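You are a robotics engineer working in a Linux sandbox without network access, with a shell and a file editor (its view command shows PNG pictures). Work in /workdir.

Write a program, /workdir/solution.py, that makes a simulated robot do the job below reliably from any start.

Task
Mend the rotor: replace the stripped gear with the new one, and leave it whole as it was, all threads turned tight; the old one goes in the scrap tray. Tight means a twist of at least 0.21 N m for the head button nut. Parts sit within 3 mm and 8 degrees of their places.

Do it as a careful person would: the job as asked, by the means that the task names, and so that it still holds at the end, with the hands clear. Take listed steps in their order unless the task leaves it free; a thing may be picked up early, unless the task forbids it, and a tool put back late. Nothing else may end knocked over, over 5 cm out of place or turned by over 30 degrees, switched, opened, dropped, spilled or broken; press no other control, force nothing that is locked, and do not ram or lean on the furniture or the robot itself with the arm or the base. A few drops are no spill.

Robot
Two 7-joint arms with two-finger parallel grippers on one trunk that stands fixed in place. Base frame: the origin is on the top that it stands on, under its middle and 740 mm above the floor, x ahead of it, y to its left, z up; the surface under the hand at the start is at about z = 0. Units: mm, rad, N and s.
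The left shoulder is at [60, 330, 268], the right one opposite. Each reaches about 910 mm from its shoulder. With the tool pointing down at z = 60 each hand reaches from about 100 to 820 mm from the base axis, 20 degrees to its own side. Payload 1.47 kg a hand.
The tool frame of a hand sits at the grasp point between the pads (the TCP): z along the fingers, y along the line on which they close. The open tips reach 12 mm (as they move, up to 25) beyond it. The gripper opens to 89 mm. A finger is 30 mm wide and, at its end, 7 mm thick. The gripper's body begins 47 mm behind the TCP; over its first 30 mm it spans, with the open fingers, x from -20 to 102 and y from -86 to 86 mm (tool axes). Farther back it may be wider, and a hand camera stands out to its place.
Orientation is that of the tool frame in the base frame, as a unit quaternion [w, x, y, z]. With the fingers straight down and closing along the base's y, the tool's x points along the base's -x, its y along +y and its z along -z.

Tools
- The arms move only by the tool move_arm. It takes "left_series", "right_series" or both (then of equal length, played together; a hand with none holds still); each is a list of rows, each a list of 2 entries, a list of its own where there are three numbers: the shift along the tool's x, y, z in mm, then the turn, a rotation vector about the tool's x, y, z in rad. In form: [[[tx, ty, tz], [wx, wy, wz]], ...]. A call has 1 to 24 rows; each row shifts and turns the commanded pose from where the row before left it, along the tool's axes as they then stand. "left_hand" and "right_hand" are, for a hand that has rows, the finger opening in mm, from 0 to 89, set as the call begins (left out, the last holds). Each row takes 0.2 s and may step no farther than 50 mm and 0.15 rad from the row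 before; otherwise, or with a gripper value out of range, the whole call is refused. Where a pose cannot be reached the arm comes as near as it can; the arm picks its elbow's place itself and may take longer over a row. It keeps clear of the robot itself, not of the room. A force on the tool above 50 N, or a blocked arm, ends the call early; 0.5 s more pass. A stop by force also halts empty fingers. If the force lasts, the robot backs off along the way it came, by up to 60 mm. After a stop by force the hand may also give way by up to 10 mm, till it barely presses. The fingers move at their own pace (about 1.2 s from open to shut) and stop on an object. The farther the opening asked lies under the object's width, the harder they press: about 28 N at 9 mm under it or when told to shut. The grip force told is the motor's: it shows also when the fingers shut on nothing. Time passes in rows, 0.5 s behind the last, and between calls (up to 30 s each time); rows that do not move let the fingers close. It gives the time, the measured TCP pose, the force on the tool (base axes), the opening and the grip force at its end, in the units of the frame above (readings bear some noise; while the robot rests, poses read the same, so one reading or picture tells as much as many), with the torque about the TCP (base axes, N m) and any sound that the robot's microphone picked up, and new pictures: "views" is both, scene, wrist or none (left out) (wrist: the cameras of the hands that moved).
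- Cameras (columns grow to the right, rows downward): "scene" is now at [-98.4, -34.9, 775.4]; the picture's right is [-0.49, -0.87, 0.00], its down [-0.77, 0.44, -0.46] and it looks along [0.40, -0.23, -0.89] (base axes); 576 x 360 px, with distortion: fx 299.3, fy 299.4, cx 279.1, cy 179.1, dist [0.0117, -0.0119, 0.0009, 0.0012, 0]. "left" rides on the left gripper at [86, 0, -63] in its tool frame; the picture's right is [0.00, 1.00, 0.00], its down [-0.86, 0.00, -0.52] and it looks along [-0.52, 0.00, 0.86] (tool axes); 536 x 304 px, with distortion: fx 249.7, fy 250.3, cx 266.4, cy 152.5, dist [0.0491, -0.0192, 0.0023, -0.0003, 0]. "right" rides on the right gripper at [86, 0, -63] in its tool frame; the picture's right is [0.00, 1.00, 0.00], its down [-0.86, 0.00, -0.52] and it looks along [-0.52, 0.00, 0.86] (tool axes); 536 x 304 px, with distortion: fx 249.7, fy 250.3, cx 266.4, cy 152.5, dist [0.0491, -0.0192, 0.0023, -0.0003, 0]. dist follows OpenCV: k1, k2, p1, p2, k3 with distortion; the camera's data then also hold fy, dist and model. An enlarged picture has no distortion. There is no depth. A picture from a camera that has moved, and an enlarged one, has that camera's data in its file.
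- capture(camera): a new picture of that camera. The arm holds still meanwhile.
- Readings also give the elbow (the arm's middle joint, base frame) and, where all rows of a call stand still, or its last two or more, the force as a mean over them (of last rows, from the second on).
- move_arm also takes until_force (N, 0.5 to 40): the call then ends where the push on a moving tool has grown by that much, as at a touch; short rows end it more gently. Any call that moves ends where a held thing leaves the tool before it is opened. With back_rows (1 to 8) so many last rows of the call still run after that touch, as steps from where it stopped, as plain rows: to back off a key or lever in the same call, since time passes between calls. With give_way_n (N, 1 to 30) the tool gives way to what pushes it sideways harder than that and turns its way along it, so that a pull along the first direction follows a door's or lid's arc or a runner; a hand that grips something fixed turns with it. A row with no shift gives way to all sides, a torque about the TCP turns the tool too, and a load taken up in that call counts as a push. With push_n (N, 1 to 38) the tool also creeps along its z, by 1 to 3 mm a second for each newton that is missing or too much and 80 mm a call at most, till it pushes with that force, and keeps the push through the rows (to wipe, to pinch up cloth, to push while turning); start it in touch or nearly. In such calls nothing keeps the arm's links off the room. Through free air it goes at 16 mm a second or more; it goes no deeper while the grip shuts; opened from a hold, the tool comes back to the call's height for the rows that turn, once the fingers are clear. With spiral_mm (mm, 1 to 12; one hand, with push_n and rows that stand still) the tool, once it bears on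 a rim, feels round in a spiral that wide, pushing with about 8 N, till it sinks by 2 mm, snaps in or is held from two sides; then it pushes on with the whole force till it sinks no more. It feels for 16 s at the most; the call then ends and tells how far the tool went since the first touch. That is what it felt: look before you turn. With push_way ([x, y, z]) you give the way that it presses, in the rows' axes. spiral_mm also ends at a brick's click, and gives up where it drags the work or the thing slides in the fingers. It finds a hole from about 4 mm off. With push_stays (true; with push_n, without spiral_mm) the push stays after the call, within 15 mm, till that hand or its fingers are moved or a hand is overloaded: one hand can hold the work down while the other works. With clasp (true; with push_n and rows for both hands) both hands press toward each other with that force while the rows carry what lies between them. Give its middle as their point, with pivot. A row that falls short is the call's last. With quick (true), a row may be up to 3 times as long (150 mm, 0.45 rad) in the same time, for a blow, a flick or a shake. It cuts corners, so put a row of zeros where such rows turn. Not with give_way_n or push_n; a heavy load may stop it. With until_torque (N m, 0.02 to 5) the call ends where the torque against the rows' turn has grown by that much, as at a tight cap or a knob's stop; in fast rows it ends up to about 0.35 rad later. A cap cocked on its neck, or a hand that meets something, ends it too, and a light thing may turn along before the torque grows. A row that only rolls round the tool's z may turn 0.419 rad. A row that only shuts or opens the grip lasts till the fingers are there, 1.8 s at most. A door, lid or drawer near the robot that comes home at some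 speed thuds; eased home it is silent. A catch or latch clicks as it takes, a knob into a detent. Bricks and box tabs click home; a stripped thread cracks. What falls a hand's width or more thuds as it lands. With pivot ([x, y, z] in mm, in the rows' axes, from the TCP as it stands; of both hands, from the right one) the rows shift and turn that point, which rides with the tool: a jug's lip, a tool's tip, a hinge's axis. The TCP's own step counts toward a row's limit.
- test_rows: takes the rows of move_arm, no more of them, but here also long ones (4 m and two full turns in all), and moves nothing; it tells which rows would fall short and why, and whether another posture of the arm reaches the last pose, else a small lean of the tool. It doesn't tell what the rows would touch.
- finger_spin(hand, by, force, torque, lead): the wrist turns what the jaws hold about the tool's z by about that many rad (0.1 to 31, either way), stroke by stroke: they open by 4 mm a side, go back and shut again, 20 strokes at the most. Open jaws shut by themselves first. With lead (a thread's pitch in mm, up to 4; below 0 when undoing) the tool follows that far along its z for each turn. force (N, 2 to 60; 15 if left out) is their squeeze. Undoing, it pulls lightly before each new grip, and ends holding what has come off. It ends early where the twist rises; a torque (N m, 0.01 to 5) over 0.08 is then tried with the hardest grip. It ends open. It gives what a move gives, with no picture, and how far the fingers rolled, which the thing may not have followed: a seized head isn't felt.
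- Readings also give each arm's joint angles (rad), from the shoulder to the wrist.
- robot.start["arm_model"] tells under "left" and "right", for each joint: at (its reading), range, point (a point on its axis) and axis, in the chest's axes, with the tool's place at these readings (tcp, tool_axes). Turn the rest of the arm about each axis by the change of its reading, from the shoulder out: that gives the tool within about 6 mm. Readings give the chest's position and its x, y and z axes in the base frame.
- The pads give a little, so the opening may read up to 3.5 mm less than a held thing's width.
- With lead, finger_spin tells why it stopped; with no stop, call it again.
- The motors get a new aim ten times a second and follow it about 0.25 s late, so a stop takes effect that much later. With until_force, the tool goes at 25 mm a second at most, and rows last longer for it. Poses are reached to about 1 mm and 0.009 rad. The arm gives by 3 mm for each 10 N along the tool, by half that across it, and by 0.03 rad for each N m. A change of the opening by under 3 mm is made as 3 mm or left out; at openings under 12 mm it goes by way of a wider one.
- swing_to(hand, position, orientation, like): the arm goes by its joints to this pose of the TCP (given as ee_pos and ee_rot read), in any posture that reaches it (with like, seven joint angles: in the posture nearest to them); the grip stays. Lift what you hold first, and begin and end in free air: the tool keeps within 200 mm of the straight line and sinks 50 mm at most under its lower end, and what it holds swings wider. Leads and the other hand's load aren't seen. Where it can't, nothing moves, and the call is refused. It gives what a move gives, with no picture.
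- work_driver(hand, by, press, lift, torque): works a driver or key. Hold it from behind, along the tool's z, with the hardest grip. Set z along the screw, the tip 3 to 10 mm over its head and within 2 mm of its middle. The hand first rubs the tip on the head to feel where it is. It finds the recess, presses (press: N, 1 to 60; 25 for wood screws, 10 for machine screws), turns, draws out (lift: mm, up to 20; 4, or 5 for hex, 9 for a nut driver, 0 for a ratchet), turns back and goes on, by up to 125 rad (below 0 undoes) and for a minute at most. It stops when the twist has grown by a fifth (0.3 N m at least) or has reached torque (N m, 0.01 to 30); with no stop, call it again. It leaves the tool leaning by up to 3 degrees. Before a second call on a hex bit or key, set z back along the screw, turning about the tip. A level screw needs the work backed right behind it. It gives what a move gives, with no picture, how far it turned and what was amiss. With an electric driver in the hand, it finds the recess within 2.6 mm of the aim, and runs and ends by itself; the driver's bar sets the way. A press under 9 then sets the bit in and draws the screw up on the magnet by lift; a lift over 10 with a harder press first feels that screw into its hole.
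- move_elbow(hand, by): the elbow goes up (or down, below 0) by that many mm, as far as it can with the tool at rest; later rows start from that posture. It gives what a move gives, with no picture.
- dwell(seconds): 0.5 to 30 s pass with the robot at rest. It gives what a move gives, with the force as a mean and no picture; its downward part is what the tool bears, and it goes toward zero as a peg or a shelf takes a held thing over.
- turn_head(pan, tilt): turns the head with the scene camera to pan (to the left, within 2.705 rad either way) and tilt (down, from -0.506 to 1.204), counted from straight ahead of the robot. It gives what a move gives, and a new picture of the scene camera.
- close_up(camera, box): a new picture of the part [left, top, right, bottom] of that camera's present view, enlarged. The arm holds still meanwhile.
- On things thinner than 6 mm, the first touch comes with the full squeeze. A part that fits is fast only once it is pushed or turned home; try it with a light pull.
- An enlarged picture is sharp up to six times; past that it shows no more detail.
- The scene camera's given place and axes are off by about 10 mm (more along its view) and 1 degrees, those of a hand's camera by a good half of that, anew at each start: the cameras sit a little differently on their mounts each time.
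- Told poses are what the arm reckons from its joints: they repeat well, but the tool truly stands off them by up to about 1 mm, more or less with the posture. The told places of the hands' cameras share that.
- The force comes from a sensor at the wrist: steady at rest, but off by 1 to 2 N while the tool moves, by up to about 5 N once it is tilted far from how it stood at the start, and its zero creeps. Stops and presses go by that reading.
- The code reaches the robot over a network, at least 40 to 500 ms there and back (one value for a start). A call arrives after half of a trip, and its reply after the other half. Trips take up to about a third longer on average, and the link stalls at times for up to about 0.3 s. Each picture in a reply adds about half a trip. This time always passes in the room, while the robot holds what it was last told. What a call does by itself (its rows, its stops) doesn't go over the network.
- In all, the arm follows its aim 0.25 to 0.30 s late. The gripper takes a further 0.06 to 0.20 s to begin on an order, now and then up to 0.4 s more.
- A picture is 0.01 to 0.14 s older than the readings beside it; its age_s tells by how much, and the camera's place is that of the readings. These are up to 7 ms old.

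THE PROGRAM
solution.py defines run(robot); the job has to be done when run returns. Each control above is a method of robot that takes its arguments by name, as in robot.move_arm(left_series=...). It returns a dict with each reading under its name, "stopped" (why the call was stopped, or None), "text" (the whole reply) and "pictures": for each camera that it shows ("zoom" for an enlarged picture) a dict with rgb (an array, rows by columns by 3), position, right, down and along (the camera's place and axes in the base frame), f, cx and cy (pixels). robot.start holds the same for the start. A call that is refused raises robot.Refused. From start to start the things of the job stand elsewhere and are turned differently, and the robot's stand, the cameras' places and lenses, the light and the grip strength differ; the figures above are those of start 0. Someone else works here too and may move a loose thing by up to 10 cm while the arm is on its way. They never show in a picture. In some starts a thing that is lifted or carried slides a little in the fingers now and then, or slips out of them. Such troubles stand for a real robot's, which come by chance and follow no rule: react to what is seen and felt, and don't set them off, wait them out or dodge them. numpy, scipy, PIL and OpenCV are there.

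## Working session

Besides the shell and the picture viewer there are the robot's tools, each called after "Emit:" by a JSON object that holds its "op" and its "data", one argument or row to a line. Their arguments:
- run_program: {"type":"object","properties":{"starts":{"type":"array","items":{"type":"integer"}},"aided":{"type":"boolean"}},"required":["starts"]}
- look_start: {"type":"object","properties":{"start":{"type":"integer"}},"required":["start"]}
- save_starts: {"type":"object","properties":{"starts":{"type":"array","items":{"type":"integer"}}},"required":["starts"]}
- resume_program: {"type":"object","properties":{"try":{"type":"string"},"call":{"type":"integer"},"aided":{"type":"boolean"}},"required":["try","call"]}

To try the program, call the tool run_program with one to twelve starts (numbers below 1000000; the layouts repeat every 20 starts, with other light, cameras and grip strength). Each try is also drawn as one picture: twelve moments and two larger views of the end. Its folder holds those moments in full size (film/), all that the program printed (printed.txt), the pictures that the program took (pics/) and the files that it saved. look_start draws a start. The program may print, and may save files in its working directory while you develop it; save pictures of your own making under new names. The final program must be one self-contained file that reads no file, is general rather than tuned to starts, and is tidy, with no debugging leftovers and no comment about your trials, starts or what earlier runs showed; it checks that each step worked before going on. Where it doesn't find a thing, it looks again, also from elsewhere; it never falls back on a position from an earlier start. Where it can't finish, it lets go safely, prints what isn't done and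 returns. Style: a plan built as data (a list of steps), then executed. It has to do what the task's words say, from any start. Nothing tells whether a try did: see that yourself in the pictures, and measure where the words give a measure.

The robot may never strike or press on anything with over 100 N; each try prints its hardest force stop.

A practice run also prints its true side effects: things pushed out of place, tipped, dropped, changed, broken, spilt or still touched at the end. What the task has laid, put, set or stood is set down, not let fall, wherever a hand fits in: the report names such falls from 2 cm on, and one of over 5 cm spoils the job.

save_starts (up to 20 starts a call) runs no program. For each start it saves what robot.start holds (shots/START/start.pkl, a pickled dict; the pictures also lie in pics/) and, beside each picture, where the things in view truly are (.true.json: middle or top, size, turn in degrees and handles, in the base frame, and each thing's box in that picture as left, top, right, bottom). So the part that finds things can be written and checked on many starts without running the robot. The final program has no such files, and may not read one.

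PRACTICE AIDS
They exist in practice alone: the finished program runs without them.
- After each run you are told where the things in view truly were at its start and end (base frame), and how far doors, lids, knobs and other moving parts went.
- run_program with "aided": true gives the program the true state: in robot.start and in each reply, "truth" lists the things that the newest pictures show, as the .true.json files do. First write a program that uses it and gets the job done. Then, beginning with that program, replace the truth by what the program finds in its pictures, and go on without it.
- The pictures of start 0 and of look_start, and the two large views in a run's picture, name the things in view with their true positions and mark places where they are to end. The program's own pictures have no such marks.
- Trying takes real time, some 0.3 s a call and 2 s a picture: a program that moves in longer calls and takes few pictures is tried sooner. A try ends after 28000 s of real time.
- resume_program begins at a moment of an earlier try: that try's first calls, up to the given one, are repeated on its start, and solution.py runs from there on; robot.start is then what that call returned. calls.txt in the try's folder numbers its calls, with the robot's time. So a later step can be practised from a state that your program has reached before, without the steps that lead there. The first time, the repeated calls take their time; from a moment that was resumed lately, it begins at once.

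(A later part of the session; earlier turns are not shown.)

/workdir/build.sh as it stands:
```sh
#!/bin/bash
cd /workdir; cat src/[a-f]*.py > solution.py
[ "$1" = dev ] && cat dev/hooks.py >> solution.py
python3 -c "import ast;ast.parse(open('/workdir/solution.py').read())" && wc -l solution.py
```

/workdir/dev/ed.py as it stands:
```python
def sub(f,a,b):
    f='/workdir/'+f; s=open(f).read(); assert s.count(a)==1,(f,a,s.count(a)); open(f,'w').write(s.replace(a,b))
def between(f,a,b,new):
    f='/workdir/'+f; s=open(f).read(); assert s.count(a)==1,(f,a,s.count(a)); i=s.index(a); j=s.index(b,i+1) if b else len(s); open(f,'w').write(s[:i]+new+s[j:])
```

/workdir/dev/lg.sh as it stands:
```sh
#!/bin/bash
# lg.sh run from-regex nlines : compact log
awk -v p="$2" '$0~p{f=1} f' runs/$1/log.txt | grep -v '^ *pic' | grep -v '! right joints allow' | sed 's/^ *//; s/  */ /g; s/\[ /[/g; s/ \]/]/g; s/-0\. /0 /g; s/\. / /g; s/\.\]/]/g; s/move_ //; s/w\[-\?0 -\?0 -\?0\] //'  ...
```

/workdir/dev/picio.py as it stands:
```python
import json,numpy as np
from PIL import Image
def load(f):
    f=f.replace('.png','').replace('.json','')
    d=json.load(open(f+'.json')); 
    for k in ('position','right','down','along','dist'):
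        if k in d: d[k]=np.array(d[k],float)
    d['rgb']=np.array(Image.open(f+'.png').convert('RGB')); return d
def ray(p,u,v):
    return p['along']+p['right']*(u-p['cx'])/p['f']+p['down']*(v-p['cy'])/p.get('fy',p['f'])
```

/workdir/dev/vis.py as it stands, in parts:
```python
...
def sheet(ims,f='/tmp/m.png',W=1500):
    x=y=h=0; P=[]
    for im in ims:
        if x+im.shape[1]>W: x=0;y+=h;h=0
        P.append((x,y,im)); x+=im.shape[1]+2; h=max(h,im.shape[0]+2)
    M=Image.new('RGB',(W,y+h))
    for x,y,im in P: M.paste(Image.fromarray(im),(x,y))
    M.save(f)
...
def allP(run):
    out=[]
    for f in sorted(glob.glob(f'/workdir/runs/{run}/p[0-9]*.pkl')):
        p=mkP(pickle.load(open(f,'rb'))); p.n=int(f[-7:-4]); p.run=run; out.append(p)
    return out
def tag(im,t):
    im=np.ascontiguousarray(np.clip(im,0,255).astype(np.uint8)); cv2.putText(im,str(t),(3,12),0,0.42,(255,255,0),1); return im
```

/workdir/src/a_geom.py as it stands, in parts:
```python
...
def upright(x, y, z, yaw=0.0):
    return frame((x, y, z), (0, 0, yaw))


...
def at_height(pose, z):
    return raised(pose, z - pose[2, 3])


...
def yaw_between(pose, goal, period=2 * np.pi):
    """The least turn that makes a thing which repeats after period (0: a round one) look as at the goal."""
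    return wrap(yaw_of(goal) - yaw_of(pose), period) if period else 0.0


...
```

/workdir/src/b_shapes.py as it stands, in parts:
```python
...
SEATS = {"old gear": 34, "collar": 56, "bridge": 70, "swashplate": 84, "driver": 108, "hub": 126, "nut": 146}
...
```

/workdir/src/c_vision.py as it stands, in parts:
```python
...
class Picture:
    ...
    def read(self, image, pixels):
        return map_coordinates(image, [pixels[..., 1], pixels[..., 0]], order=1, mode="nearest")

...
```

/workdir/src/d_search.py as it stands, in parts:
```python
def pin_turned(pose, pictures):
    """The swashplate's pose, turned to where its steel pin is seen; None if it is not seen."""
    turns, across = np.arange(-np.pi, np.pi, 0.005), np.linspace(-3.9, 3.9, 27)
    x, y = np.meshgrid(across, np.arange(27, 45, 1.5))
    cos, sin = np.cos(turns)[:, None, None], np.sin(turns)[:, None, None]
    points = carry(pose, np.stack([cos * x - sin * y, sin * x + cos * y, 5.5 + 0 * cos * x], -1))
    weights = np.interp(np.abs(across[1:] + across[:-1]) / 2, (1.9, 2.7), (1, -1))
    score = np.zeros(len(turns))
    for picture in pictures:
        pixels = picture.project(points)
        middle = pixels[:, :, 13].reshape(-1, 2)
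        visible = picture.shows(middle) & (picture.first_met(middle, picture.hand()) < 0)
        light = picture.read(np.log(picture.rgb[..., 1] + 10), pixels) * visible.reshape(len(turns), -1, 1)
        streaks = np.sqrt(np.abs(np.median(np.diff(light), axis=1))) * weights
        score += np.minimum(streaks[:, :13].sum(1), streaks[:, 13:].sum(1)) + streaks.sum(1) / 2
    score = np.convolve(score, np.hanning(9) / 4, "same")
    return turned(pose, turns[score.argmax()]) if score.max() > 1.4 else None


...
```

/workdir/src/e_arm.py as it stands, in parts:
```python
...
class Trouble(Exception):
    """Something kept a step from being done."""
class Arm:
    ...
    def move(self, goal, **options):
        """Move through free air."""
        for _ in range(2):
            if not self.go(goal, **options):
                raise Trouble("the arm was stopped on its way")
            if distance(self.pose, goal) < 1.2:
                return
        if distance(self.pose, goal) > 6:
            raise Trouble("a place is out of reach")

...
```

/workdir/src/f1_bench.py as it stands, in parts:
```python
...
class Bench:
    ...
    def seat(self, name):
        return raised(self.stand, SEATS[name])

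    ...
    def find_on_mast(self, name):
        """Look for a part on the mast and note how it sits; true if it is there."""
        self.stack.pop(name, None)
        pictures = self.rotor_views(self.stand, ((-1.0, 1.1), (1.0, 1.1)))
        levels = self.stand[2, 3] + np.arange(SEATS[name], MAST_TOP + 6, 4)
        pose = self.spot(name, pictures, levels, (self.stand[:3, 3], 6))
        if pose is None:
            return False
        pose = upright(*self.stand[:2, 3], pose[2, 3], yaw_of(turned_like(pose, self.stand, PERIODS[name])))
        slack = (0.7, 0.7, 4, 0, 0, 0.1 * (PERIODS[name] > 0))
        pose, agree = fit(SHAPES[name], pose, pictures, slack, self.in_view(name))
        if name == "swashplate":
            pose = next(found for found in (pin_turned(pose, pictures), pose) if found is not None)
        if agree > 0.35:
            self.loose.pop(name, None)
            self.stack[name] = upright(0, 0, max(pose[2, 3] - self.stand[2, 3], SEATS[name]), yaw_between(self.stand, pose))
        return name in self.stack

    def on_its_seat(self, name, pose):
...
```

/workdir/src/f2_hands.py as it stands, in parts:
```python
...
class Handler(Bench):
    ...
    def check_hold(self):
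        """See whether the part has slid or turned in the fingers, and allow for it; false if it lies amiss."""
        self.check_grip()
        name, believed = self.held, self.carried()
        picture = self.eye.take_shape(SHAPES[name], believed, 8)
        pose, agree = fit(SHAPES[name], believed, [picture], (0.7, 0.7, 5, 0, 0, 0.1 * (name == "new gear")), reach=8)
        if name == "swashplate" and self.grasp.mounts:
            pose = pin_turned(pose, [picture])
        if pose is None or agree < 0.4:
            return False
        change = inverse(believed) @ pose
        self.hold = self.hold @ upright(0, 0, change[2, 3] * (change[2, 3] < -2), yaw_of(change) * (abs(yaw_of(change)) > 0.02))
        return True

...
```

Emit:
{"op": "run_program", "data": {
  "starts": [0,5,7],
  "aided": true
}}

```text
start 0: the program ran to its end; ended at 854 s after 455 calls; force stops 0; side effects: none; picture: runs/017_start0/film.png
truly, at the start (base frame, mm): mast stand middle [282.0, -247.0, 88.0], turned -72.0 degrees; tail drive gear middle [282.0, -247.0, 39.0], turned -72.0 degrees; new gear middle [198.0, -52.0, 20.0], turned -43.0 degrees; bearing bridge middle [294.0, -243.0, 96.0], turned -72.0 degrees; swashplate middle [294.0, -244.0, 105.0], turned -72.0 degrees; swash driver middle [282.0, -247.0, 124.0], turned -72.0 degrees; rotor hub middle [282.0, -247.0, 145.0], turned -72.0 degrees; head button nut middle [282.0, -247.0, 163.0], turned -72.0 degrees; stripped gear middle [282.0, -247.0, 54.0], turned -72.0 degrees; scrap top [317.0, -430.0, 13.0], turned -90.0 degrees; rotor leaflet middle [553.0, -145.0, 133.0], turned -93.0 degrees; scrap tray middle [317.0, -430.0, 22.0], turned -90.0 degrees; grey kit board middle [287.0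, -169.0, 11.0], turned -90.0 degrees
truly, at the end (base frame, mm): mast stand middle [282.0, -247.0, 88.0], turned -72.0 degrees; tail drive gear middle [282.0, -247.0, 39.0], turned -72.0 degrees; new gear middle [282.0, -247.0, 54.0], turned -72.0 degrees; bearing bridge middle [294.0, -243.0, 96.0], turned -72.0 degrees; swashplate middle [294.0, -243.0, 105.0], turned -72.0 degrees; swash driver middle [282.0, -247.0, 124.0], turned -72.0 degrees; rotor hub middle [283.0, -247.0, 145.0], turned -72.0 degrees; head button nut middle [282.0, -247.0, 163.0], turned -16.0 degrees; stripped gear middle [317.0, -427.0, 24.0], turned -135.0 degrees; scrap top [317.0, -429.0, 13.0], turned -90.0 degrees; scrap tray middle [317.0, -429.0, 22.0], turned -90.0 degrees; grey kit board middle [287.0, -169.0, 11.0], turned -90.0 degrees; rotor leaflet middle [553.0, -145.0, 133.0], turned -93.0 degrees
mount driver: the driver is no longer where it was
The nut is tight at 0.30 N m.
The rotor is mended.
t 854.4 calls 455 pics 100

start 5: the program ran to its end; ended at 1056 s after 505 calls; force stops 0; side effects: none; picture: runs/017_start5/film.png
truly, at the start (base frame, mm): mast stand middle [271.0, -179.0, 88.0], turned -74.0 degrees; tail drive gear middle [271.0, -179.0, 39.0], turned -74.0 degrees; new gear middle [149.0, 24.0, 20.0], turned 99.0 degrees; bearing bridge middle [283.0, -175.0, 96.0], turned -74.0 degrees; swashplate middle [282.0, -175.0, 105.0], turned -74.0 degrees; swash driver middle [271.0, -179.0, 124.0], turned -74.0 degrees; rotor hub middle [271.0, -179.0, 145.0], turned -74.0 degrees; head button nut middle [271.0, -179.0, 163.0], turned -74.0 degrees; stripped gear middle [271.0, -179.0, 54.0], turned -74.0 degrees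; scrap top [315.0, -402.0, 13.0], turned -89.0 degrees; scrap tray middle [315.0, -402.0, 22.0], turned -89.0 degrees; rotor leaflet middle [544.0, -122.0, 133.0], turned -91.0 degrees; grey kit board middle [280.0, -143.0, 11.0], turned -89.0 degrees
truly, at the end (base frame, mm): mast stand middle [271.0, -179.0, 88.0], turned -74.0 degrees; tail drive gear middle [271.0, -179.0, 39.0], turned -79.0 degrees; new gear middle [271.0, -178.0, 54.0], turned 45.0 degrees; bearing bridge middle [283.0, -175.0, 96.0], turned -74.0 degrees; swashplate middle [283.0, -175.0, 105.0], turned -74.0 degrees; swash driver middle [271.0, -179.0, 124.0], turned -74.0 degrees; rotor hub middle [271.0, -179.0, 145.0], turned -74.0 degrees; head button nut middle [271.0, -179.0, 163.0], turned 23.0 degrees; stripped gear middle [315.0, -401.0, 24.0], turned -133.0 degrees; scrap top [316.0, -402.0, 13.0], turned -89.0 degrees; scrap tray middle [316.0, -402.0, 22.0], turned -89.0 degrees; rotor leaflet middle [544.0, -122.0, 133.0], turned -91.0 degrees; grey kit board middle [280.0, -143.0, 11.0], turned -89.0 degrees
set_aside driver: the arm was stopped on its way
set_aside swashplate: the swashplate has slipped from the fingers
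set_aside swashplate: the fingers met something beside the swashplate
The nut is tight at 0.32 N m.
The rotor is mended.
t 1056.0 calls 505 pics 111

start 7: the program ran to its end; ended at 845 s after 467 calls; force stops 0; side effects: none; picture: runs/017_start7/film.png
truly, at the start (base frame, mm): mast stand middle [299.0, -160.0, 88.0], turned -128.0 degrees; tail drive gear middle [299.0, -160.0, 39.0], turned -128.0 degrees; new gear middle [139.0, 61.0, 19.0], turned 12.0 degrees; bearing bridge middle [308.0, -168.0, 96.0], turned -128.0 degrees; swashplate middle [308.0, -167.0, 105.0], turned -128.0 degrees; swash driver middle [299.0, -160.0, 124.0], turned -128.0 degrees; rotor hub middle [299.0, -160.0, 145.0], turned -128.0 degrees; head button nut middle [299.0, -160.0, 163.0], turned -128.0 degrees; stripped gear middle [299.0, -160.0, 54.0], turned -128.0 degrees; scrap top [314.0, -419.0, 13.0], turned -90.0 degrees; rotor leaflet middle [540.0, -159.0, 133.0], turned -91.0 degrees; grey kit board middle [284.0, -159.0, 11.0], turned -90.0 degrees
truly, at the end (base frame, mm): mast stand middle [299.0, -160.0, 88.0], turned -129.0 degrees; tail drive gear middle [299.0, -160.0, 39.0], turned -130.0 degrees; new gear middle [299.0, -160.0, 54.0], turned -69.0 degrees; bearing bridge middle [309.0, -168.0, 96.0], turned -129.0 degrees; swashplate middle [308.0, -168.0, 105.0], turned -128.0 degrees; swash driver middle [299.0, -160.0, 124.0], turned -128.0 degrees; rotor hub middle [299.0, -160.0, 145.0], turned -129.0 degrees; head button nut middle [299.0, -160.0, 163.0], turned -44.0 degrees; stripped gear middle [314.0, -418.0, 24.0], turned -135.0 degrees; scrap top [314.0, -418.0, 13.0], turned -90.0 degrees; scrap tray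 middle [314.0, -418.0, 22.0], turned -90.0 degrees; rotor leaflet middle [540.0, -159.0, 133.0], turned -91.0 degrees; grey kit board middle [284.0, -158.0, 11.0], turned -90.0 degrees
The nut is tight at 0.31 N m.
The rotor is mended.
t 844.6 calls 467 pics 97
```

```bash
cd /workdir; grep -n "RAISED" runs/017_start0/log.txt runs/017_start5/log.txt | head -20; echo; dev/lg.sh 017_start0 "> mount driver" 75 190
```

```text
runs/017_start0/log.txt:867:    RAISED Trouble('the driver is no longer where it was')
runs/017_start0/log.txt:868:   RAISED Trouble('the driver is no longer where it was')
runs/017_start0/log.txt:869:  RAISED Trouble('the driver is no longer where it was')
runs/017_start0/log.txt:870: RAISED Trouble('the driver is no longer where it was')
runs/017_start5/log.txt:240:  RAISED Trouble('the arm was stopped on its way')
runs/017_start5/log.txt:241: RAISED Trouble('the arm was stopped on its way')
runs/017_start5/log.txt:383:    RAISED Trouble('the swashplate has slipped from the fingers')
runs/017_start5/log.txt:384:   RAISED Trouble('the swashplate has slipped from the fingers')
runs/017_start5/log.txt:385:  RAISED Trouble('the swashplate has slipped from the fingers')
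runs/017_start5/log.txt:386: RAISED Trouble('the swashplate has slipped from the fingers')
runs/017_start5/log.txt:445:    RAISED Trouble('the fingers met something beside the swashplate')
runs/017_start5/log.txt:446:   RAISED Trouble('the fingers met something beside the swashplate')
runs/017_start5/log.txt:447:  RAISED Trouble('the fingers met something beside the swashplate')
runs/017_start5/log.txt:448: RAISED Trouble('the fingers met something beside the swashplate')

> mount driver
> take_for_mounting driver
> get_hold driver
> pick_up driver
> locate driver
#286 t562.6 n9 d[152.6 -342.2 16.7] w[-0.01 0.18 0.15] p[344.9, 124.7, 236.7] F[0.1, -0.4, 0.7] Mz0.02 gap56.1/0.0 q7 1.011 
#287 t563.5 n1 d[-0.2 0 -0] p[344.7, 123.8, 236.2] F[0.2, -0.7, 0.6] Mz0.03 gap56.1/0.1 q7 1.009 
#288 t563.5 close_up 
#289 t567.1 n13 d[-4 -53.2 -0.8] w[0.35 0 -1.77] p[290.9, 153.2, 236.9] F[0.3, -0.5, 0.9] Mz0.01 gap56.1/0.1 q7 -0.96 
#290 t568.0 n1 d[0 0 0.2] p[290.8, 153.6, 236.8] F[0.4, -0.5, 0.8] Mz0.01 gap56.1/0.0 q7 -0.948 
#291 t568.0 close_up 
> spot driver [1 9 17 25 33 41 49] ([305.65 117.01 9],70)
fit 3s/2p agree 0.71 d[-1.1 0.2 1.1] w[0 0 1.9] -> [305.7 116.9 10.1 89.6 0]
fit 3s/2p agree 0.29 d[-0.9 0.4 -0.6] w[0 0 -6.1] -> [315.5 119.1 32.4 81.6 0]
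fit 3s/2p agree 0.27 d[1 0.8 2.5] w[0 0 9.4] -> [297.4 133.2 51.5 87.3 0]
< spot [305.7 116.9 10.1 -90.4 0] 
> settled driver [305.7 116.9 10.1 -90.4 0]
fit 3s/2p agree 0.71 d[0 -0.2 0] w[-1.2 -0.3 -0] -> [305.6 116.8 10.1 -90.4 1.2]
fit 3s/2p agree 0.72 d[0.1 -0.1 0] w[-0.6 -0.4 0] -> [305.5 116.8 10.1 -90.4 1.9]
fit 3s/2p agree 0.70 d[-0.1 0.2 0.9] -> [305.7 116.9 9.9 -90.4 0]
< settled [305.7 116.9 9 -90.4 0] 
< locate [305.7 116.9 9 -90.4 0] err [-0.3 0.9 0] -0.4
> best_grasp driver
< best_grasp ([305.7 116.9 9 -90.4 0],G31,[305.7 116.9 36.5 89.6 180],45.0) 
#292 t571.2 n5 d[-37.6 6.6 -8.5] w[-0.04 -0.19 0.4] {'right_hand': 45.0} p[305.6, 116.8, 240.7] F[0.2, -0.6, 0.6] Mz0.02 gap44.9/0.2 q7 -0.469 cpu1.3 
#293 t572.7 n4 d[0 0 158.5] {'right_hand': 45.0} p[306.6, 117.5, 82.7] F[0.4, -0.7, 1.1] Mz0.01 gap44.9/0.0 q7 -0.433 
~ driver [294 112 9 -91] tilt 0
#294 t573.6 n1 d[0 -0.1 0.4] {'right_hand': 45.0} p[305.9, 116.4, 81.9] F[0.3, -0.7, 0.8] Mz0.01 gap44.9/0.1 q7 -0.433 
~ driver [258 101 9 -99] tilt 0
> still_there driver
#295 t573.6 close_up 
fit 3s/1p agree 0.19 d[2.6 -2.2 0.1] w[0 0 0.9] -> [303.5 114.3 9.1 -89.4 0]
< still_there False [305.7 116.9 9 -90.4 0] err [47.7 15.9 0] 8.6
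RAISED Trouble('the driver is no longer where it was')
RAISED Trouble('the driver is no longer where it was')
RAISED Trouble('the driver is no longer where it was')
RAISED Trouble('the driver is no longer where it was')
> recover driver
#296 t575.4 n4 d[0 0 0] p[305.9, 116.4, 82.0] F[0.3, -0.8, 0.8] Mz0.02 gap44.9/0.0 q7 -0.433 
#297 t577.7 n8 d[0 0 -158.5] p[306.0, 116.7, 239.9] F[0.3, -0.7, 0.4] Mz0.01 gap44.9/0.1 q7 -0.476 
> find_on_mast driver
#298 t581.8 n17 d[-151.2 273.4 -27.1] w[-0.08 0.07 2.2] p[313.9, -269.4, 266.1] F[0.2, -0.9, 0.5] Mz0.01 gap44.9/0.1 q7 0.916 
#299 t581.8 close_up 
#300 t585.8 n15 d[-4.1 -54.8 -0.3] w[0.15 0 -1.99] p[290.2, -208.6, 266.7] F[0.3, -0.7, 0.9] Mz0.01 gap44.9/0.1 q7 -0.641 
#301 t585.8 close_up 
> spot driver arr ([282.05 -246.31 8.8],6)
fit 3s/2p agree 0.12 d[1.7 -2.4 -1.3] w[0 0 7.5] -> [288.8 -244.9 135.5 46.5 0]
< find_on_mast False 
> search_for driver
#302 t589.9 n12 d[40.7 -85.4 -122.7] w[-0.3 0.3 1.32] p[238.9, -130.0, 391.9] F[0.3, -0.3, 0.9] Mz0.02 gap44.9/0.0 q7 0.73 
#303 t589.9 close_up 
#304 t589.9 close_up 
> spot driver
fit 3s/2p agree 0.79 d[1.6 0.9 0] w[0 0 3] -> [257.5 101.7 9 80.9 0]
fit 3s/2p agree 0.21 d[5.7 0.1 -0.2] w[0 0 -1.6] -> [292.4 -400.4 8.8 37.4 0]
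fit 3s/2p agree 0.14 d[-4 1.6 0.1] w[0 0 -2] -> [336.2 -428 9.1 46.7 0]
< spot [257.5 101.7 9 -99.1 0] 
< search_for [257.5 101.7 9 -99.1 0] err [-0.5 0.7 0] -0.1
> look_round
#305 t591.9 n1 d[0 0 0] p[239.0, -130.1, 391.8] F[0.4, -0.3, 1.0] Mz0.02 gap44.9/0.1 q7 0.726 
#306 t591.9 close_up 
#307 t591.9 close_up 
> spot driver
fit 3s/2p agree 0.86 d[2.4 1.1 0.1] w[0 0 3] -> [257.5 102.6 9.1 81 0]
fit 3s/2p agree 0.26 d[-3.8 -2.8 0.2] w[0 0 -0.9] -> [340.4 -428.7 9.2 57.5 0]
fit 3s/2p agree 0.19 d[6.9 0.2 -0.2] w[0 0 -2.7] -> [293.2 -399.5 8.8 36.3 0]
< spot [257.5 102.6 9.1 -99 0] 
> spot hub
fit 5s/2p agree 0.95 d[1.3 -1.4 0.5] w[0 0 3.6] -> [383.1 21.6 9.5 105.2 0]
fit 5s/2p agree 0.45 d[1.3 -0.7 -0.2] w[0 0 2] -> [360.4 111.4 8.8 103.5 0]
fit 5s/2p agree 0.56 d[-1.5 0.4 0.1] w[0 0 -3.3] -> [408.1 -67.6 9.1 106.1 0]
< spot [383.1 21.6 9.5 -74.8 0] 
> spot nut
fit 2s/2p agree 1.00 d[-1.8 -4 -0.7] w[0 0 2.3] -> [378.2 168 8.3 2.3 0]
< spot [378.2 168 8.3 -105.2 0] 
```

```bash
cd /workdir; dev/lg.sh 017_start5 "> set_aside driver" 190 190
```

```text
> set_aside driver
> get_hold driver
> take_off driver
> over_mast driver [0 0 27.5 180 180]
#99 t225.1 n4 d[-0.2 -0.7 -160.9] p[381.7, 56.0, 239.7] F[0.4, -0.4, -0.6] Mz0.0 gap35.6/0.1 q7 -0.778 
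#100 t226.3 n1 d[0 1 -0] p[383.7, 56.0, 239.8] F[0.9, -0.2, -0.1] Mz0.0 gap35.6/0.1 q7 -0.782 
#101 t228.5 n6 d[-218.8 -139.4 0.5] w[0 0 -0.29] {'right_hand': 45.0} p[270.7, -178.8, 238.8] F[0.5, 0.0, 0.0] Mz0.0 gap44.9/0.1 q7 -0.745 
#102 t229.7 n1 d[0 0 -0.4] {'right_hand': 45.0} p[270.9, -178.6, 240.0] F[0.4, 0.0, -0.4] Mz-0.01 gap44.9/0.1 q7 -0.745 
> rotor_in_place
#103 t229.7 close_up 
fit 23s/1p agree 0.68 d[-0.6 -0.2 0.2] -> [270.6 -178.2 8.7 -73.4 0]
< rotor_in_place True 
> reach_down driver [270.9 -178.7 144 106.6 180]
#104 t235.3 n3 d[0 0 96] {'until_force': 5} p[270.2, -179.2, 144.2] F[0.4, -0.1, -0.3] Mz0.01 gap44.9/0.0 q7 -0.735 
#105 t238.4 n8 d[0 0 0] {'give_way_n': 2, 'right_hand': 20.0} p[270.4, -179.0, 144.4] F[2.0, 0.7, 0.0] Mz0.02 gap30.8/27.8 q7 -0.735 
> draw_off
#106 t241.8 n2 d[0 0.2 -59] {'until_force': 9} p[270.2, -178.5, 202.7] F[0.3, -0.3, -0.6] Mz0.0 gap30.8/28.2 q7 -0.754 
~ driver [270 -179 175 -74] tilt 0
< draw_off held driver [270.7 -178.2 174.8 -73.4 0] err [0.7 0.8 -0.2] 0.6
< take_off held driver [270.7 -178.2 174.8 -73.4 0] err [0.7 0.8 -0.2] 0.6
< get_hold held driver [270.7 -178.2 174.8 -73.4 0] err [0.7 0.8 -0.2] 0.6
> free_spot driver
> best_grasp new gear
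< best_grasp ([147.2 21.8 10.8 -20.9 0],G27.3,[149.2 27.2 49.9 69.1 148],41.3) held driver [270.7 -178.2 174.8 -73.4 0] err [0.7 0.8 -0.2] 0.6
< free_spot [330 182 9 -179.9 0] held driver [270.7 -178.2 174.8 -73.4 0] err [0.7 0.8 -0.2] 0.6
> set_down [330 182 9 -179.9 0]
#107 t244.5 n2 d[0 0.1 -36.6] p[270.1, -178.9, 239.2] F[0.4, -0.3, -0.4] Mz0.01 gap30.8/27.6 q7 -0.756 cpu1.4 
~ driver [270 -179 212 -74] tilt 0
#108 t247.8 n14 d[289.7 -126.6 -0.5] w[0 -0.01 1.86] p[316.7, 105.2, 238.2] F[0.6, -0.5, -0.8] Mz0.01 gap19.6/0.0 q7 0.599 STOP stopped in row 12 (right hand): the held thing left the tool; 
! heard: thud
~ driver [312 65 9 -145] tilt 0
DRIFT driver [-19.5 33.9 201.5] tilt -0 yaw 12
RAISED Trouble('the arm was stopped on its way')
RAISED Trouble('the arm was stopped on its way')
> recover driver
#109 t249.7 n4 d[0 0 0] p[316.6, 105.0, 238.4] F[0.1, -0.2, -0.3] Mz0.0 gap19.6/0.1 q7 0.597 
DRIFT driver [-19.5 34.2 201.6] tilt -0 yaw 12
> find_on_mast driver
#110 t252.8 n7 d[-27.7 289.5 -26.3] w[-0.02 0.07 0.78] p[307.6, -192.1, 265.4] F[0.4, -0.2, -0.1] Mz0.01 gap19.6/0.0 q7 1.234 
#111 t252.8 close_up 
#112 t258.2 n15 d[-4 -54.9 -0.3] w[0.15 0 -1.99] p[269.0, -139.6, 265.9] F[0.5, -0.3, -0.4] Mz0.01 gap19.6/0.0 q7 -0.333 
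#113 t258.2 close_up 
> spot driver arr ([270.91 -178.69 8.53],6)
< find_on_mast False 
> search_for driver
#114 t263.3 n14 d[17.1 -26 -126.2] w[-0.36 0.3 1.58] p[239.1, -129.3, 392.3] F[-0.1, -1.1, -1.0] Mz0.06 gap19.6/0.0 q7 1.131 
#115 t263.3 close_up 
#116 t263.3 close_up 
> spot driver
fit 3s/2p agree 0.92 d[0.5 -0.4 -0.1] w[0 0 -2.7] -> [310.7 66 8.9 36.3 0]
fit 3s/2p agree 0.12 d[-1 -2.3 0.1] w[0 0 -2.6] -> [293.9 -256.5 9.1 16.9 0]
fit 3s/2p agree 0.19 d[4.5 0.2 -0] -> [286.4 -285.1 9 9.7 0]
< spot [310.7 66 8.9 -143.7 0] 
< search_for [310.7 66 8.9 -143.7 0] err [-1.3 1 -0.1] 1.3
> look_round
#117 t266.4 n1 d[0 0 0] p[239.2, -129.3, 391.9] F[0.1, -1.1, -1.0] Mz0.06 gap19.6/0.1 q7 1.129 
#118 t266.4 close_up 
#119 t266.4 close_up 
> spot driver
fit 3s/2p agree 0.92 d[0.5 -0.5 -0.1] w[0 0 -2.7] -> [310.7 66 8.9 36.2 0]
fit 3s/2p agree 0.14 d[-0.9 -2 0.1] w[0 0 -2] -> [293.8 -256.1 9.1 17.4 0]
fit 3s/2p agree 0.21 d[0.6 -0.7 0] w[0 0 -1.9] -> [288.8 -286.5 9 17.6 0]
< spot [310.7 66 8.9 -143.8 0] 
> spot hub
fit 5s/2p agree 0.96 d[0.3 -1.8 -0.4] w[0 0 -3.4] -> [381.7 56.4 8.6 90.3 0]
fit 5s/2p agree 0.42 d[2 1.3 0.3] w[0 0 -2.9] -> [382.5 -36.1 9.3 90.8 0]
fit 5s/2p agree 0.41 d[-0.5 1.7 -0.2] w[0 0 2.9] -> [382.3 147.6 8.8 88.9 0]
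< spot [381.7 56.4 8.6 -89.7 0] 
> spot new gear
fit 9s/2p agree 1.00 d[0.8 -1.1 1.6] w[0 0 0.2] -> [147.3 21.7 10.6 39.1 0]
fit 9s/2p agree 0.40 d[0.5 -1.6 -0.2] w[0 0 0.6] -> [123.4 3 8.8 39.5 0]
fit 9s/2p agree 0.26 d[-0.6 -0.8 -0.1] w[0 0 -0.1] -> [170 41 8.9 38.9 0]
< spot [147.3 21.7 10.6 39.1 0] 
> spot nut
fit 2s/2p agree 0.88 d[-1.8 -2.4 -0.7] w[0 0 1.2] -> [376.2 165.6 8.3 1.2 0]
< spot [376.2 165.6 8.3 -119.8 0] 
> spot tray
fit 1s/2p agree 0.78 d[-0.5 -4.4 -2] w[0 0 1.7] -> [317.5 -404.4 7 1.7 0]
fit 1s/2p agree 0.78 d[-0.3 15.2 -2.8] w[0 0 1.6] -> [317.7 -406.8 6.2 1.6 0]
fit 1s/2p agree 0.39 d[-1.1 -5.3 -0.7] w[0 0 1.7] -> [316.9 -383.3 8.3 1.7 0]
< spot [317.5 -404.4 7 1.7 0] 
> set_aside driver
> get_hold driver
> pick_up driver
> locate driver
#120 t271.8 n7 d[68.5 -194.8 183.6] w[0.03 -0.18 -0.1] p[350.2, 71.2, 235.4] F[0.5, -0.3, -0.3] Mz0.02 gap19.6/0.0 q7 0.995 cpu1.6 
#121 t271.8 close_up 
#122 t276.0 n13 d[-4 -53.3 -0.8] w[0.35 0 -1.77] p[297.7, 102.9, 235.9] F[0.8, 0.2, -0.1] Mz0.02 gap19.6/0.0 q7 -0.991 
#123 t276.0 close_up 
> spot driver [1 9 17 25 33 41 49] ([310.66 66.01 8.94],70)
fit 3s/2p agree 0.64 d[-0.2 -0.8 0.6] w[0 0 -4] -> [312.3 65.3 9.6 34.9 0]
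fit 3s/2p agree 0.19 d[-3 0.7 -2.1] w[0 0 1.6] -> [319 65.2 30.9 30.9 0]
< spot [312.3 65.3 9.6 -145.1 0] 
> settled driver [312.3 65.3 9.6 -145.1 0]
fit 3s/2p agree 0.63 d[0.1 0.2 -0.1] w[1.6 -0.8 -0] -> [312.3 65 9.5 -145.1 1.8]
fit 3s/2p agree 0.63 d[0 0 -0] w[0.2 0 0] -> [312.3 65 9.5 -145.1 1.9]
fit 3s/2p agree 0.64 d[-0.1 -0.2 0.5] -> [312.3 65.3 9.5 -145.1 0]
< settled [312.3 65.3 9 -145.1 0] 
< locate [312.3 65.3 9 -145.1 0] err [0.3 0.3 0] -0.1
> best_grasp driver
< best_grasp ([312.3 65.3 9 -145.1 0],G31,[312.3 65.3 36.5 34.9 180],45.0) 
#124 t281.1 n11 d[-29.8 22.2 -7.8] w[-0.13 -0.19 1.29] {'right_hand': 45.0} p[312.5, 65.1, 239.6] F[0.3, -0.1, 0.0] Mz0.0 gap44.5/0.0 q7 0.389 cpu1.3 
#125 t282.9 n4 d[0 0 158.5] {'right_hand': 45.0} p[312.7, 65.7, 81.2] F[0.4, -0.5, -0.3] Mz0.01 gap44.9/0.1 q7 0.37 
> still_there driver
#126 t282.9 close_up 
fit 3s/1p agree 0.69 d[-1 -0.5 -0.3] w[0 0 0.4] -> [312.8 66.2 8.7 -144.7 0]
< still_there True [312.3 65.3 9 -145.1 0] err [0.3 0.3 0] -0.1
> reach_down driver [312.3 65.3 36.5 34.9 180]
#127 t286.4 n1 d[0 0 45] {'until_force': 5} p[312.2, 64.5, 36.5] F[0.3, -0.2, 0.0] Mz0.0 gap44.5/0.0 q7 0.365 
> still_there driver
#128 t286.4 close_up 
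fit 3s/1p agree 0.54 d[-1.1 0 -0.3] w[0 0 0.2] -> [313.2 65.9 8.7 -144.9 0]
< still_there True [312.3 65.3 9 -145.1 0] err [0.3 0.3 0] -0.1
#129 t289.0 n1 d[0 0 0] {'right_hand': 20.0} p[312.4, 64.6, 36.8] F[0.3, 0.0, 0.0] Mz0.0 gap30.8/27.9 q7 0.365 
#130 t290.3 n2 d[0 0 -20] p[312.6, 65.1, 56.7] F[0.6, -0.1, -0.6] Mz0.0 gap30.8/27.3 q7 0.368 
~ driver [313 65 29 -145] tilt 0
< pick_up held driver [312.9 65.3 28.9 -144.8 0.1] err [-0.1 0.3 -0.1] 0.2
< get_hold held driver [312.9 65.3 28.9 -144.8 0.1] err [-0.1 0.3 -0.1] 0.2
> free_spot driver
> best_grasp new gear
< best_grasp ([147.2 21.8 10.8 -20.9 0],G27.3,[149.2 27.2 49.9 69.1 148],41.3) held driver [312.9 65.3 28.9 -144.8 0.1] err [-0.1 0.3 -0.1] 0.2
< free_spot [330 182 9 180 0] held driver [312.9 65.3 28.9 -144.8 0.1] err [-0.1 0.3 -0.1] 0.2
> set_down [330 182 9 180 0]
#131 t294.1 n7 d[0 0 -183.5] p[312.7, 64.6, 239.9] F[0.4, -0.3, -0.4] Mz0.0 gap30.8/27.5 q7 0.386 cpu1.4 
~ driver [313 65 212 -145] tilt 0
#132 t296.0 n5 d[57.1 -101.3 0] w[0 0 0.61] p[330.0, 181.8, 240.3] F[0.4, -0.1, -0.1] Mz0.0 gap30.8/28.4 q7 1.059 
~ driver [330 182 212 -180] tilt 0
#133 t298.4 n6 d[-0.1 0 148.2] p[329.2, 181.7, 91.0] F[0.7, 0.1, -0.6] Mz-0.01 gap30.8/27.8 q7 1.051 
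~ driver [330 182 63 -180] tilt 0
> check_hold
#134 t298.4 close_up 
fit 3s/1p agree 0.87 d[-0.2 0.1 -0.8] -> [329.8 181.7 62.4 -179.5 0.1]
< check_hold True held driver [329.5 181.8 63.2 -179.5 0.1] err [-0.5 -0.2 -0.8] 0.5
#135 t302.6 n2 d[0 0 65] {'until_force': 2.5} p[329.4, 181.8, 36.8] F[1.0, -0.2, 0.4] Mz0.0 gap30.8/27.9 q7 1.056 STOP stopped in row 2 (right hand): the force on the tool changed by as much
~ driver [330 182 9 180] tilt 0
> let_go
#136 t304.2 n1 d[0 0 0] {'right_hand': 43.0} p[329.4, 181.9, 36.7] F[0.9, 0.0, -0.4] Mz0.0 gap42.8/0.0 q7 1.056 
#137 t305.7 n3 d[0.1 -0.1 -40] p[329.6, 182.3, 76.4] F[0.4, -0.2, -0.3] Mz0.0 gap42.8/0.0 q7 1.061 
> still_there driver
#138 t305.7 close_up 
fit 3s/1p agree 0.54 d[-0.9 -0.2 -0.3] -> [330.6 182.1 8.7 179.9 0]
< still_there True [329.7 181.9 9 179.9 0] err [-0.3 -0.1 0] -0.1
> set_aside swashplate
> get_hold swashplate
> take_off swashplate
> over_mast swashplate [0 0 30.5 90 180]
#139 t309.0 n4 d[0.3 -0.3 -163.2] p[329.8, 182.7, 238.6] F[0.6, -0.5, -0.2] Mz0.01 gap42.8/0.0 q7 1.075 
#140 t310.9 n1 d[0 0.1 -0.6] p[330.2, 182.9, 240.2] F[0.4, -0.4, -0.4] Mz0.0 gap42.8/0.1 q7 1.075 
#141 t314.5 n9 d[-103.7 349.1 -0.5] w[0 0 -0.29] {'right_hand': 58.0} p[272.5, -177.8, 241.3] F[0.4, 0.0, -0.3] Mz0.0 gap58.0/0.0 q7 0.52 
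#142 t316.4 n1 d[-1 0 0.5] {'right_hand': 58.0} p[271.2, -178.4, 240.0] F[0.6, -0.2, -0.1] Mz0.0 gap58.0/0.1 q7 0.522 
> rotor_in_place
#143 t316.4 close_up 
fit 20s/1p agree 0.46 d[-0.3 0.2 0.2] -> [271 -178.4 8.8 -73.4 0]
< rotor_in_place True 
> reach_down swashplate [270.9 -178.7 123 16.6 180]
#144 t322.8 n3 d[0 0 117] {'until_force': 5} p[271.3, -178.8, 123.4] F[0.7, -0.5, -0.2] Mz0.0 gap58.0/0.1 q7 0.52 
#145 t326.0 n8 d[0 0 0] {'give_way_n': 2, 'right_hand': 33.0} p[271.2, -178.6, 123.5] F[0.5, 1.2, 0.1] Mz-0.01 gap43.9/28.2 q7 0.52 
> draw_off
#146 t327.9 n2 d[-0.4 0.1 -83] {'until_force': 9} p[270.8, -179.3, 150.2] F[0.5, -0.6, -0.2] Mz0.0 gap32.8/0.1 q7 0.518 STOP stopped in row 1 (right hand): the held thing left the tool; the 
DRIFT swashplate [0.3 -1 26.2] tilt -0 yaw 0
#147 t329.6 n4 d[0 0 0] {'give_way_n': 1} p[270.8, -179.1, 149.9] F[0.4, -0.7, -0.5] Mz0.0 gap32.8/0.1 q7 0.518 
DRIFT swashplate [0.2 -0.8 25.9] tilt -0 yaw 0
RAISED Trouble('the swashplate has slipped from the fingers')
RAISED Trouble('the swashplate has slipped from the fingers')
RAISED Trouble('the swashplate has slipped from the fingers')
RAISED Trouble('the swashplate has slipped from the fingers')
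> recover swashplate
#148 t331.4 n4 d[0 0 0] p[270.8, -179.1, 149.9] F[0.5, -0.6, -0.3] Mz0.0 gap32.8/0.1 q7 0.518 
DRIFT swashplate [0.2 -0.8 25.9] tilt -0 yaw 0
#149 t333.4 n5 d[-0.2 0.3 -90.1] p[270.9, -179.6, 239.9] F[0.7, -0.3, -0.4] Mz0.0 gap32.8/0.1 q7 0.515 
> find_on_mast swashplate
#150 t335.5 n6 d[36.2 14 -24.5] w[-0.02 0.07 0.67] p[307.7, -193.0, 265.3] F[0.3, -0.5, -0.3] Mz0.0 gap32.8/0.1 q7 1.047 
#151 t335.5 close_up 
#152 t340.2 n15 d[-4 -54.9 -0.3] w[0.15 0 -1.99] p[269.0, -139.7, 266.0] F[0.6, -0.4, -0.3] Mz0.01 gap32.8/0.0 q7 -0.567 
#153 t340.2 close_up 
> spot swashplate arr ([270.91 -178.69 8.53],6)
fit 5s/2p agree 0.67 d[-0.9 1 -1.6] w[0 0 4.6] -> [271.1 -179 95 4.6 0]
< spot [271.1 -179 95 -73.4 0] 
fit 5s/2p agree 0.67 d[0.3 0 -0.1] -> [271 -178.9 94.9 -73.4 0]
< find_on_mast True [0 0 86.4 -104.7 0] err [0.4 -0.2 1.9] -105.0
> look_round
#154 t345.1 n14 d[17.1 -26 -126.2] w[-0.36 0.3 1.58] p[239.5, -129.4, 391.8] F[0.2, -0.9, -0.8] Mz0.05 gap32.8/0.1 q7 0.93 
#155 t345.1 close_up 
#156 t345.1 close_up 
> spot driver
fit 3s/2p agree 0.68 d[-0.7 0.4 -0.2] w[0 0 0.2] -> [327.3 182.4 8.8 0.2 0]
fit 3s/2p agree 0.14 d[-0.8 -1.8 0.1] w[0 0 -2.1] -> [293.8 -255.9 9.1 17.3 0]
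fit 3s/2p agree 0.21 d[0.7 -0.5 0] w[0 0 -2.7] -> [288.8 -286.2 9 16.7 0]
< spot [327.3 182.4 8.8 -179.8 0] 
> spot hub
```

```bash
cd /workdir; sed -n '425,520p' runs/017_start5/log.txt | grep -v '^ *pic' | grep -v '! right joints' | sed 's/^ *//; s/  */ /g' | cut -c1-190 | grep -v "^fit\|spot"
```

```text
> set_aside swashplate
> get_hold swashplate
> take_off swashplate
> over_mast swashplate [ 0. -0. 30.5 -14.7 180. ]
#157 t351.8 move_ n14 d[ 19.5 14.8 157.4] w[-0.28 -0.37 1.5 ] {'right_hand': 58.0} p[271.7, -178.4, 240.0] F[0.8, -0.2, -0.3] Mz-0.01 gap58.0/0.2 q7 1.981 cpu1.5 
> rotor_in_place
#158 t351.8 close_up 
< rotor_in_place True 
> reach_down swashplate [ 270.9 -178.7 125.4 -88. 180. ]
#159 t358.3 move_ n3 d[ -0. 0. 114.6] w[ 0. -0. 0.] {'until_force': 5} p[272.3, -178.2, 132.2] F[0.7, -0.3, 1.2] Mz0.0 gap58.0/0.5 q7 1.967 STOP stopped in row 3 (right hand): the force on t
~ bridge [ 271. -178.4 76. -74. ] tilt 4; swashplate [ 270.5 -178.5 92. -73. ] tilt 2
RAISED Trouble('the fingers met something beside the swashplate')
RAISED Trouble('the fingers met something beside the swashplate')
RAISED Trouble('the fingers met something beside the swashplate')
RAISED Trouble('the fingers met something beside the swashplate')
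> recover swashplate
#160 t360.1 move_ n4 d[0. 0. 0.] w[0. 0. 0.] p[271.7, -178.6, 132.3] F[2.0, 0.2, 1.9] Mz-0.03 gap58.4/1.5 q7 1.967 
#161 t362.3 move_ n6 d[ -0.6 -0. -107.8] w[-0. -0. -0.] p[271.1, -179.0, 240.3] F[0.8, -0.2, -0.2] Mz0.01 gap58.0/0.0 q7 1.963 
~ bridge [ 270. -178.4 79. -74. ] tilt 0; swashplate [ 270.5 -179.3 93. -74. ] tilt 0
#162 t363.4 move_ n1 d[ 0. -0.4 0. ] w[-0. 0. 0.] p[272.3, -178.0, 239.8] F[1.5, 0.0, -0.3] Mz-0.01 gap58.0/0.1 q7 1.963 
> find_on_mast swashplate
#163 t366.2 move_ n9 d[ 29.7 -20.9 -24.6] w[ 0.04 0.08 -1.16] p[306.8, -192.4, 266.4] F[0.4, -0.3, -0.3] Mz0.01 gap58.0/0.0 q7 0.946 
#164 t366.2 close_up 
#165 t370.9 move_ n15 d[ -4. -54.9 -0.3] w[ 0.15 0. -1.99] p[267.8, -139.4, 265.6] F[0.7, -0.3, -0.1] Mz0.02 gap58.0/0.0 q7 -0.675 
#166 t370.9 close_up 
< find_on_mast True [ 0. 0. 86.5 0.5 0. ] err [0.4 0.6 2. ] 1.1
> look_round
#167 t375.8 move_ n14 d[ 17.1 -26. -126.2] w[-0.36 0.3 1.58] p[239.1, -128.9, 391.7] F[0.2, -0.9, -0.8] Mz0.05 gap58.0/0.1 q7 0.824 
#168 t375.8 close_up 
#169 t375.8 close_up 
> set_aside swashplate
> get_hold swashplate
> take_off swashplate
> over_mast swashplate [ -0. 0. 30.5 90.5 180. ]
#170 t380.6 move_ n5 d[ -9. 52. 153.5] w[ 0.06 -0.37 -0.29] {'right_hand': 58.0} p[270.0, -178.1, 239.0] F[0.5, -0.5, -0.1] Mz0.0 gap58.0/0.1 q7 0.374 cpu1.5 
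#171 t381.8 move_ n1 d[ 0. 0. -0.2] w[ 0. -0. -0.] {'right_hand': 58.0} p[269.9, -178.0, 239.4] F[0.5, -0.3, -0.1] Mz0.0 gap58.0/0.1 q7 0.375 
> rotor_in_place
#172 t381.8 close_up 
< rotor_in_place True 
> reach_down swashplate [ 270.9 -178.7 125.5 17.1 180. ]
#173 t388.1 move_ n3 d[ 0. 0.2 114.5] w[ 0. 0. -0.] {'until_force': 5} p[270.2, -178.5, 125.3] F[1.1, -0.1, 0.0] Mz0.01 gap58.0/0.1 q7 0.365 
#174 t391.2 move_ n8 d[0. 0. 0.] w[0. 0. 0.] {'give_way_n': 2, 'right_hand': 33.0} p[270.3, -178.5, 125.5] F[1.3, -0.6, 0.4] Mz0.02 gap43.9/27.8 q7 0.365 
> draw_off
#175 t395.4 move_ n2 d[ 0. -0.3 -80.5] w[-0. 0. 0.] {'until_force': 9} p[270.0, -178.4, 206.1] F[0.6, 0.2, -0.9] Mz0.0 gap43.9/27.9 q7 0.365 
~ swashplate [ 270.5 -178.3 173. -74. ] tilt 0
DRIFT swashplate [ 0. -0.6 2.6] tilt -0 yaw -1
< draw_off held swashplate [ 270.6 -178.8 175.6 -72.9 0.5] err [ 0.1 -0.5 2.6] 1.1
< take_off held swashplate [ 270.6 -178.8 175.6 -72.9 0.5] err [ 0.1 -0.5 2.6] 1.1
< get_hold held swashplate [ 270.6 -178.8 175.6 -72.9 0.5] err [ 0.1 -0.5 2.6] 1.1
> best_grasp new gear
< best_grasp ([147.2 21.8 10.8 -20.9 0. ],G27.3,[149.2 27.2 49.9 69.1 148. ],41.3) held swashplate [ 270.6 -178.8 175.6 -72.9 0.5] err [ 0.1 -0.5 2.6] 1.1
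> set_down [312. 104. 9. -30. 0.]
```

```bash
cd /workdir; cat > /tmp/a.py <<'E'
exec(open('/workdir/dev/vis.py').read())
ps=[p for p in allP('017_start5') if 'find_on_mast' in p.label and p.call in (151,153,164,166)]
sheet([tag(cv2.resize(p.rgb,None,fx=1.35,fy=1.35),p.call) for p in ps])
E
python3 /tmp/a.py
```

```text
(no output)
```

View /tmp/m.png

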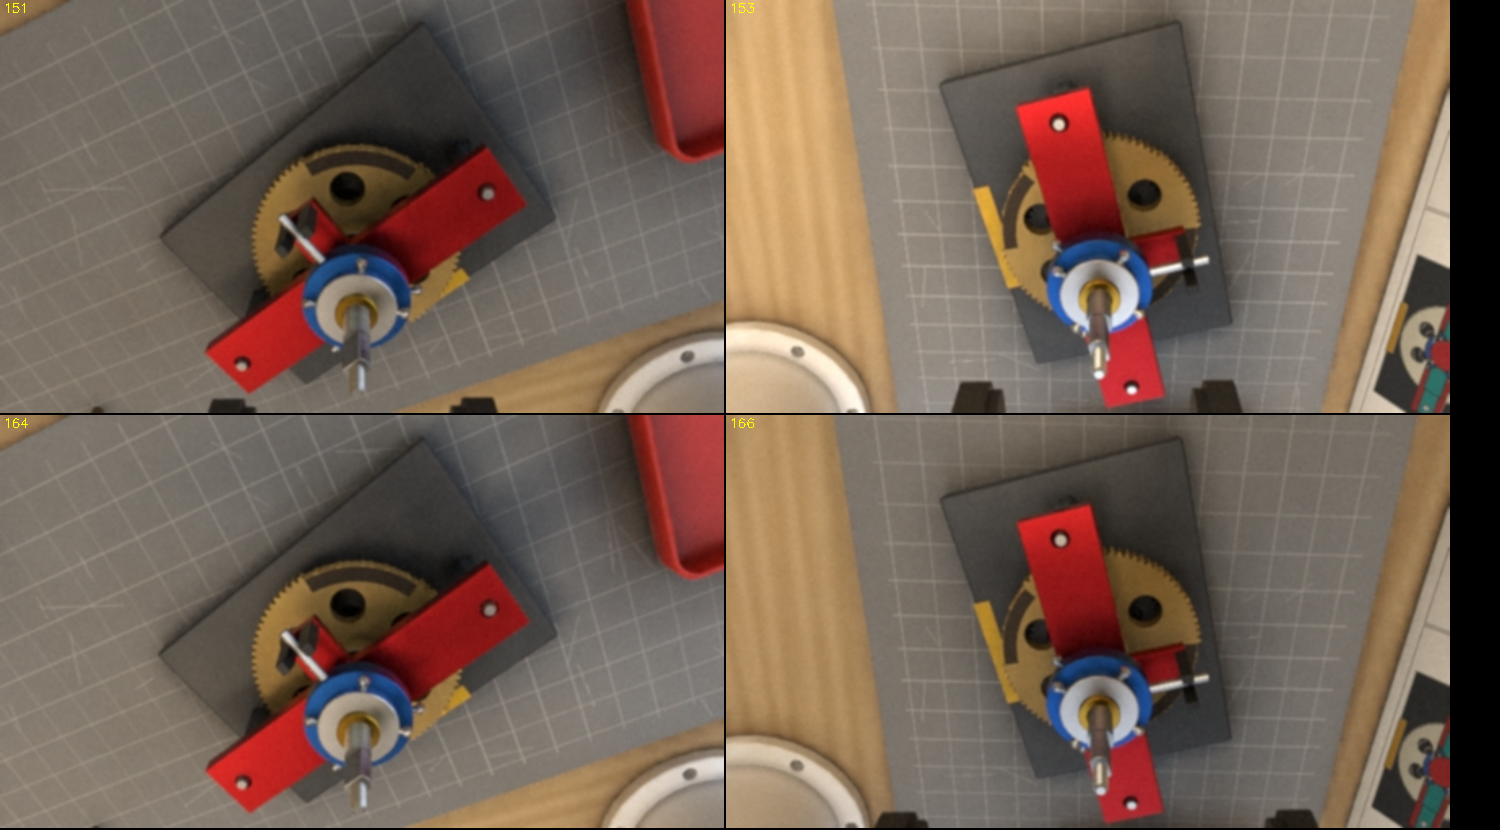

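```bash
cd /workdir; cat > /tmp/e.py <<'E'
import sys; sys.path.insert(0,'/workdir/dev')
from ed import *
sub('src/c_vision.py','''def pin_turned(pose, pictures):
    """The swashplate's pose, turned to where its steel pin is seen; None if it is not seen."""
    turns, across = np.arange(-np.pi, np.pi, 0.005), np.linspace(-3.9, 3.9, 27)''','''def pin_turned(pose, pictures, arc=np.pi):
    """The swashplate's pose, turned by arc at most to where its steel pin is seen; None if it is not seen."""
    turns, across = np.arange(-arc, arc, 0.005), np.linspace(-3.9, 3.9, 27)''')
sub('src/f1_bench.py','''        if name == "swashplate":
            pose = next(found for found in (pin_turned(pose, pictures), pose) if found is not None)
        if agree > 0.35:
            self.loose.pop(name, None)
            self.stack[name] = upright(0, 0, max(pose[2, 3] - self.stand[2, 3], SEATS[name]), yaw_between(self.stand, pose))
        return name in self.stack
''','''        if agree < 0.35:
            return False
        rise = pose[2, 3] - self.seat(name)[2, 3]
        pose = at_height(pose, self.seat(name)[2, 3] + rise * (rise > (0 if name == "nut" else 3)))
        if name == "swashplate":
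            pose = next(found for found in (pin_turned(pose, pictures, 0.6), pose) if found is not None)
        self.loose.pop(name, None)
        self.stack[name] = upright(0, 0, pose[2, 3] - self.stand[2, 3], yaw_between(self.stand, pose))
        return True
''')
sub('src/f2_hands.py','pose = pin_turned(pose, [picture])','pose = pin_turned(pose, [picture], 0.6)')
sub('src/e_arm.py','raise Trouble("the arm was stopped on its way")','raise Trouble(self.stopped)')
E
python3 /tmp/e.py && ./build.sh dev
```

```text
Traceback (most recent call last):
  File "/tmp/e.py", line 3, in <module>
    sub('src/c_vision.py','''def pin_turned(pose, pictures):
    ~~~^^^^^^^^^^^^^^^^^^^^^^^^^^^^^^^^^^^^^^^^^^^^^^^^^^^^^
  File "/workdir/dev/ed.py", line 2, in sub
    f='/workdir/'+f; s=open(f).read(); assert s.count(a)==1,(f,a,s.count(a)); open(f,'w').write(s.replace(a,b))
                                              ^^^^^^^^^^^^^
AssertionError: ('/workdir/src/c_vision.py', 'def pin_turned(pose, pictures):\n    """The swashplate\'s pose, turned to where its steel pin is seen; None if it is not seen."""\n    turns, across = np.arange(-np.pi, np.pi, 0.005), np.linspace(-3.9, 3.9, 27)', 0)
```

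```bash
cd /workdir; grep -n "def pin_turned" src/*; sed -i "s#sub('src/c_vision.py','''def pin_turned#sub('src/d_search.py','''def pin_turned#" /tmp/e.py; python3 /tmp/e.py && ./build.sh dev
```

```text
src/d_search.py:1:def pin_turned(pose, pictures):
1479 solution.py
```

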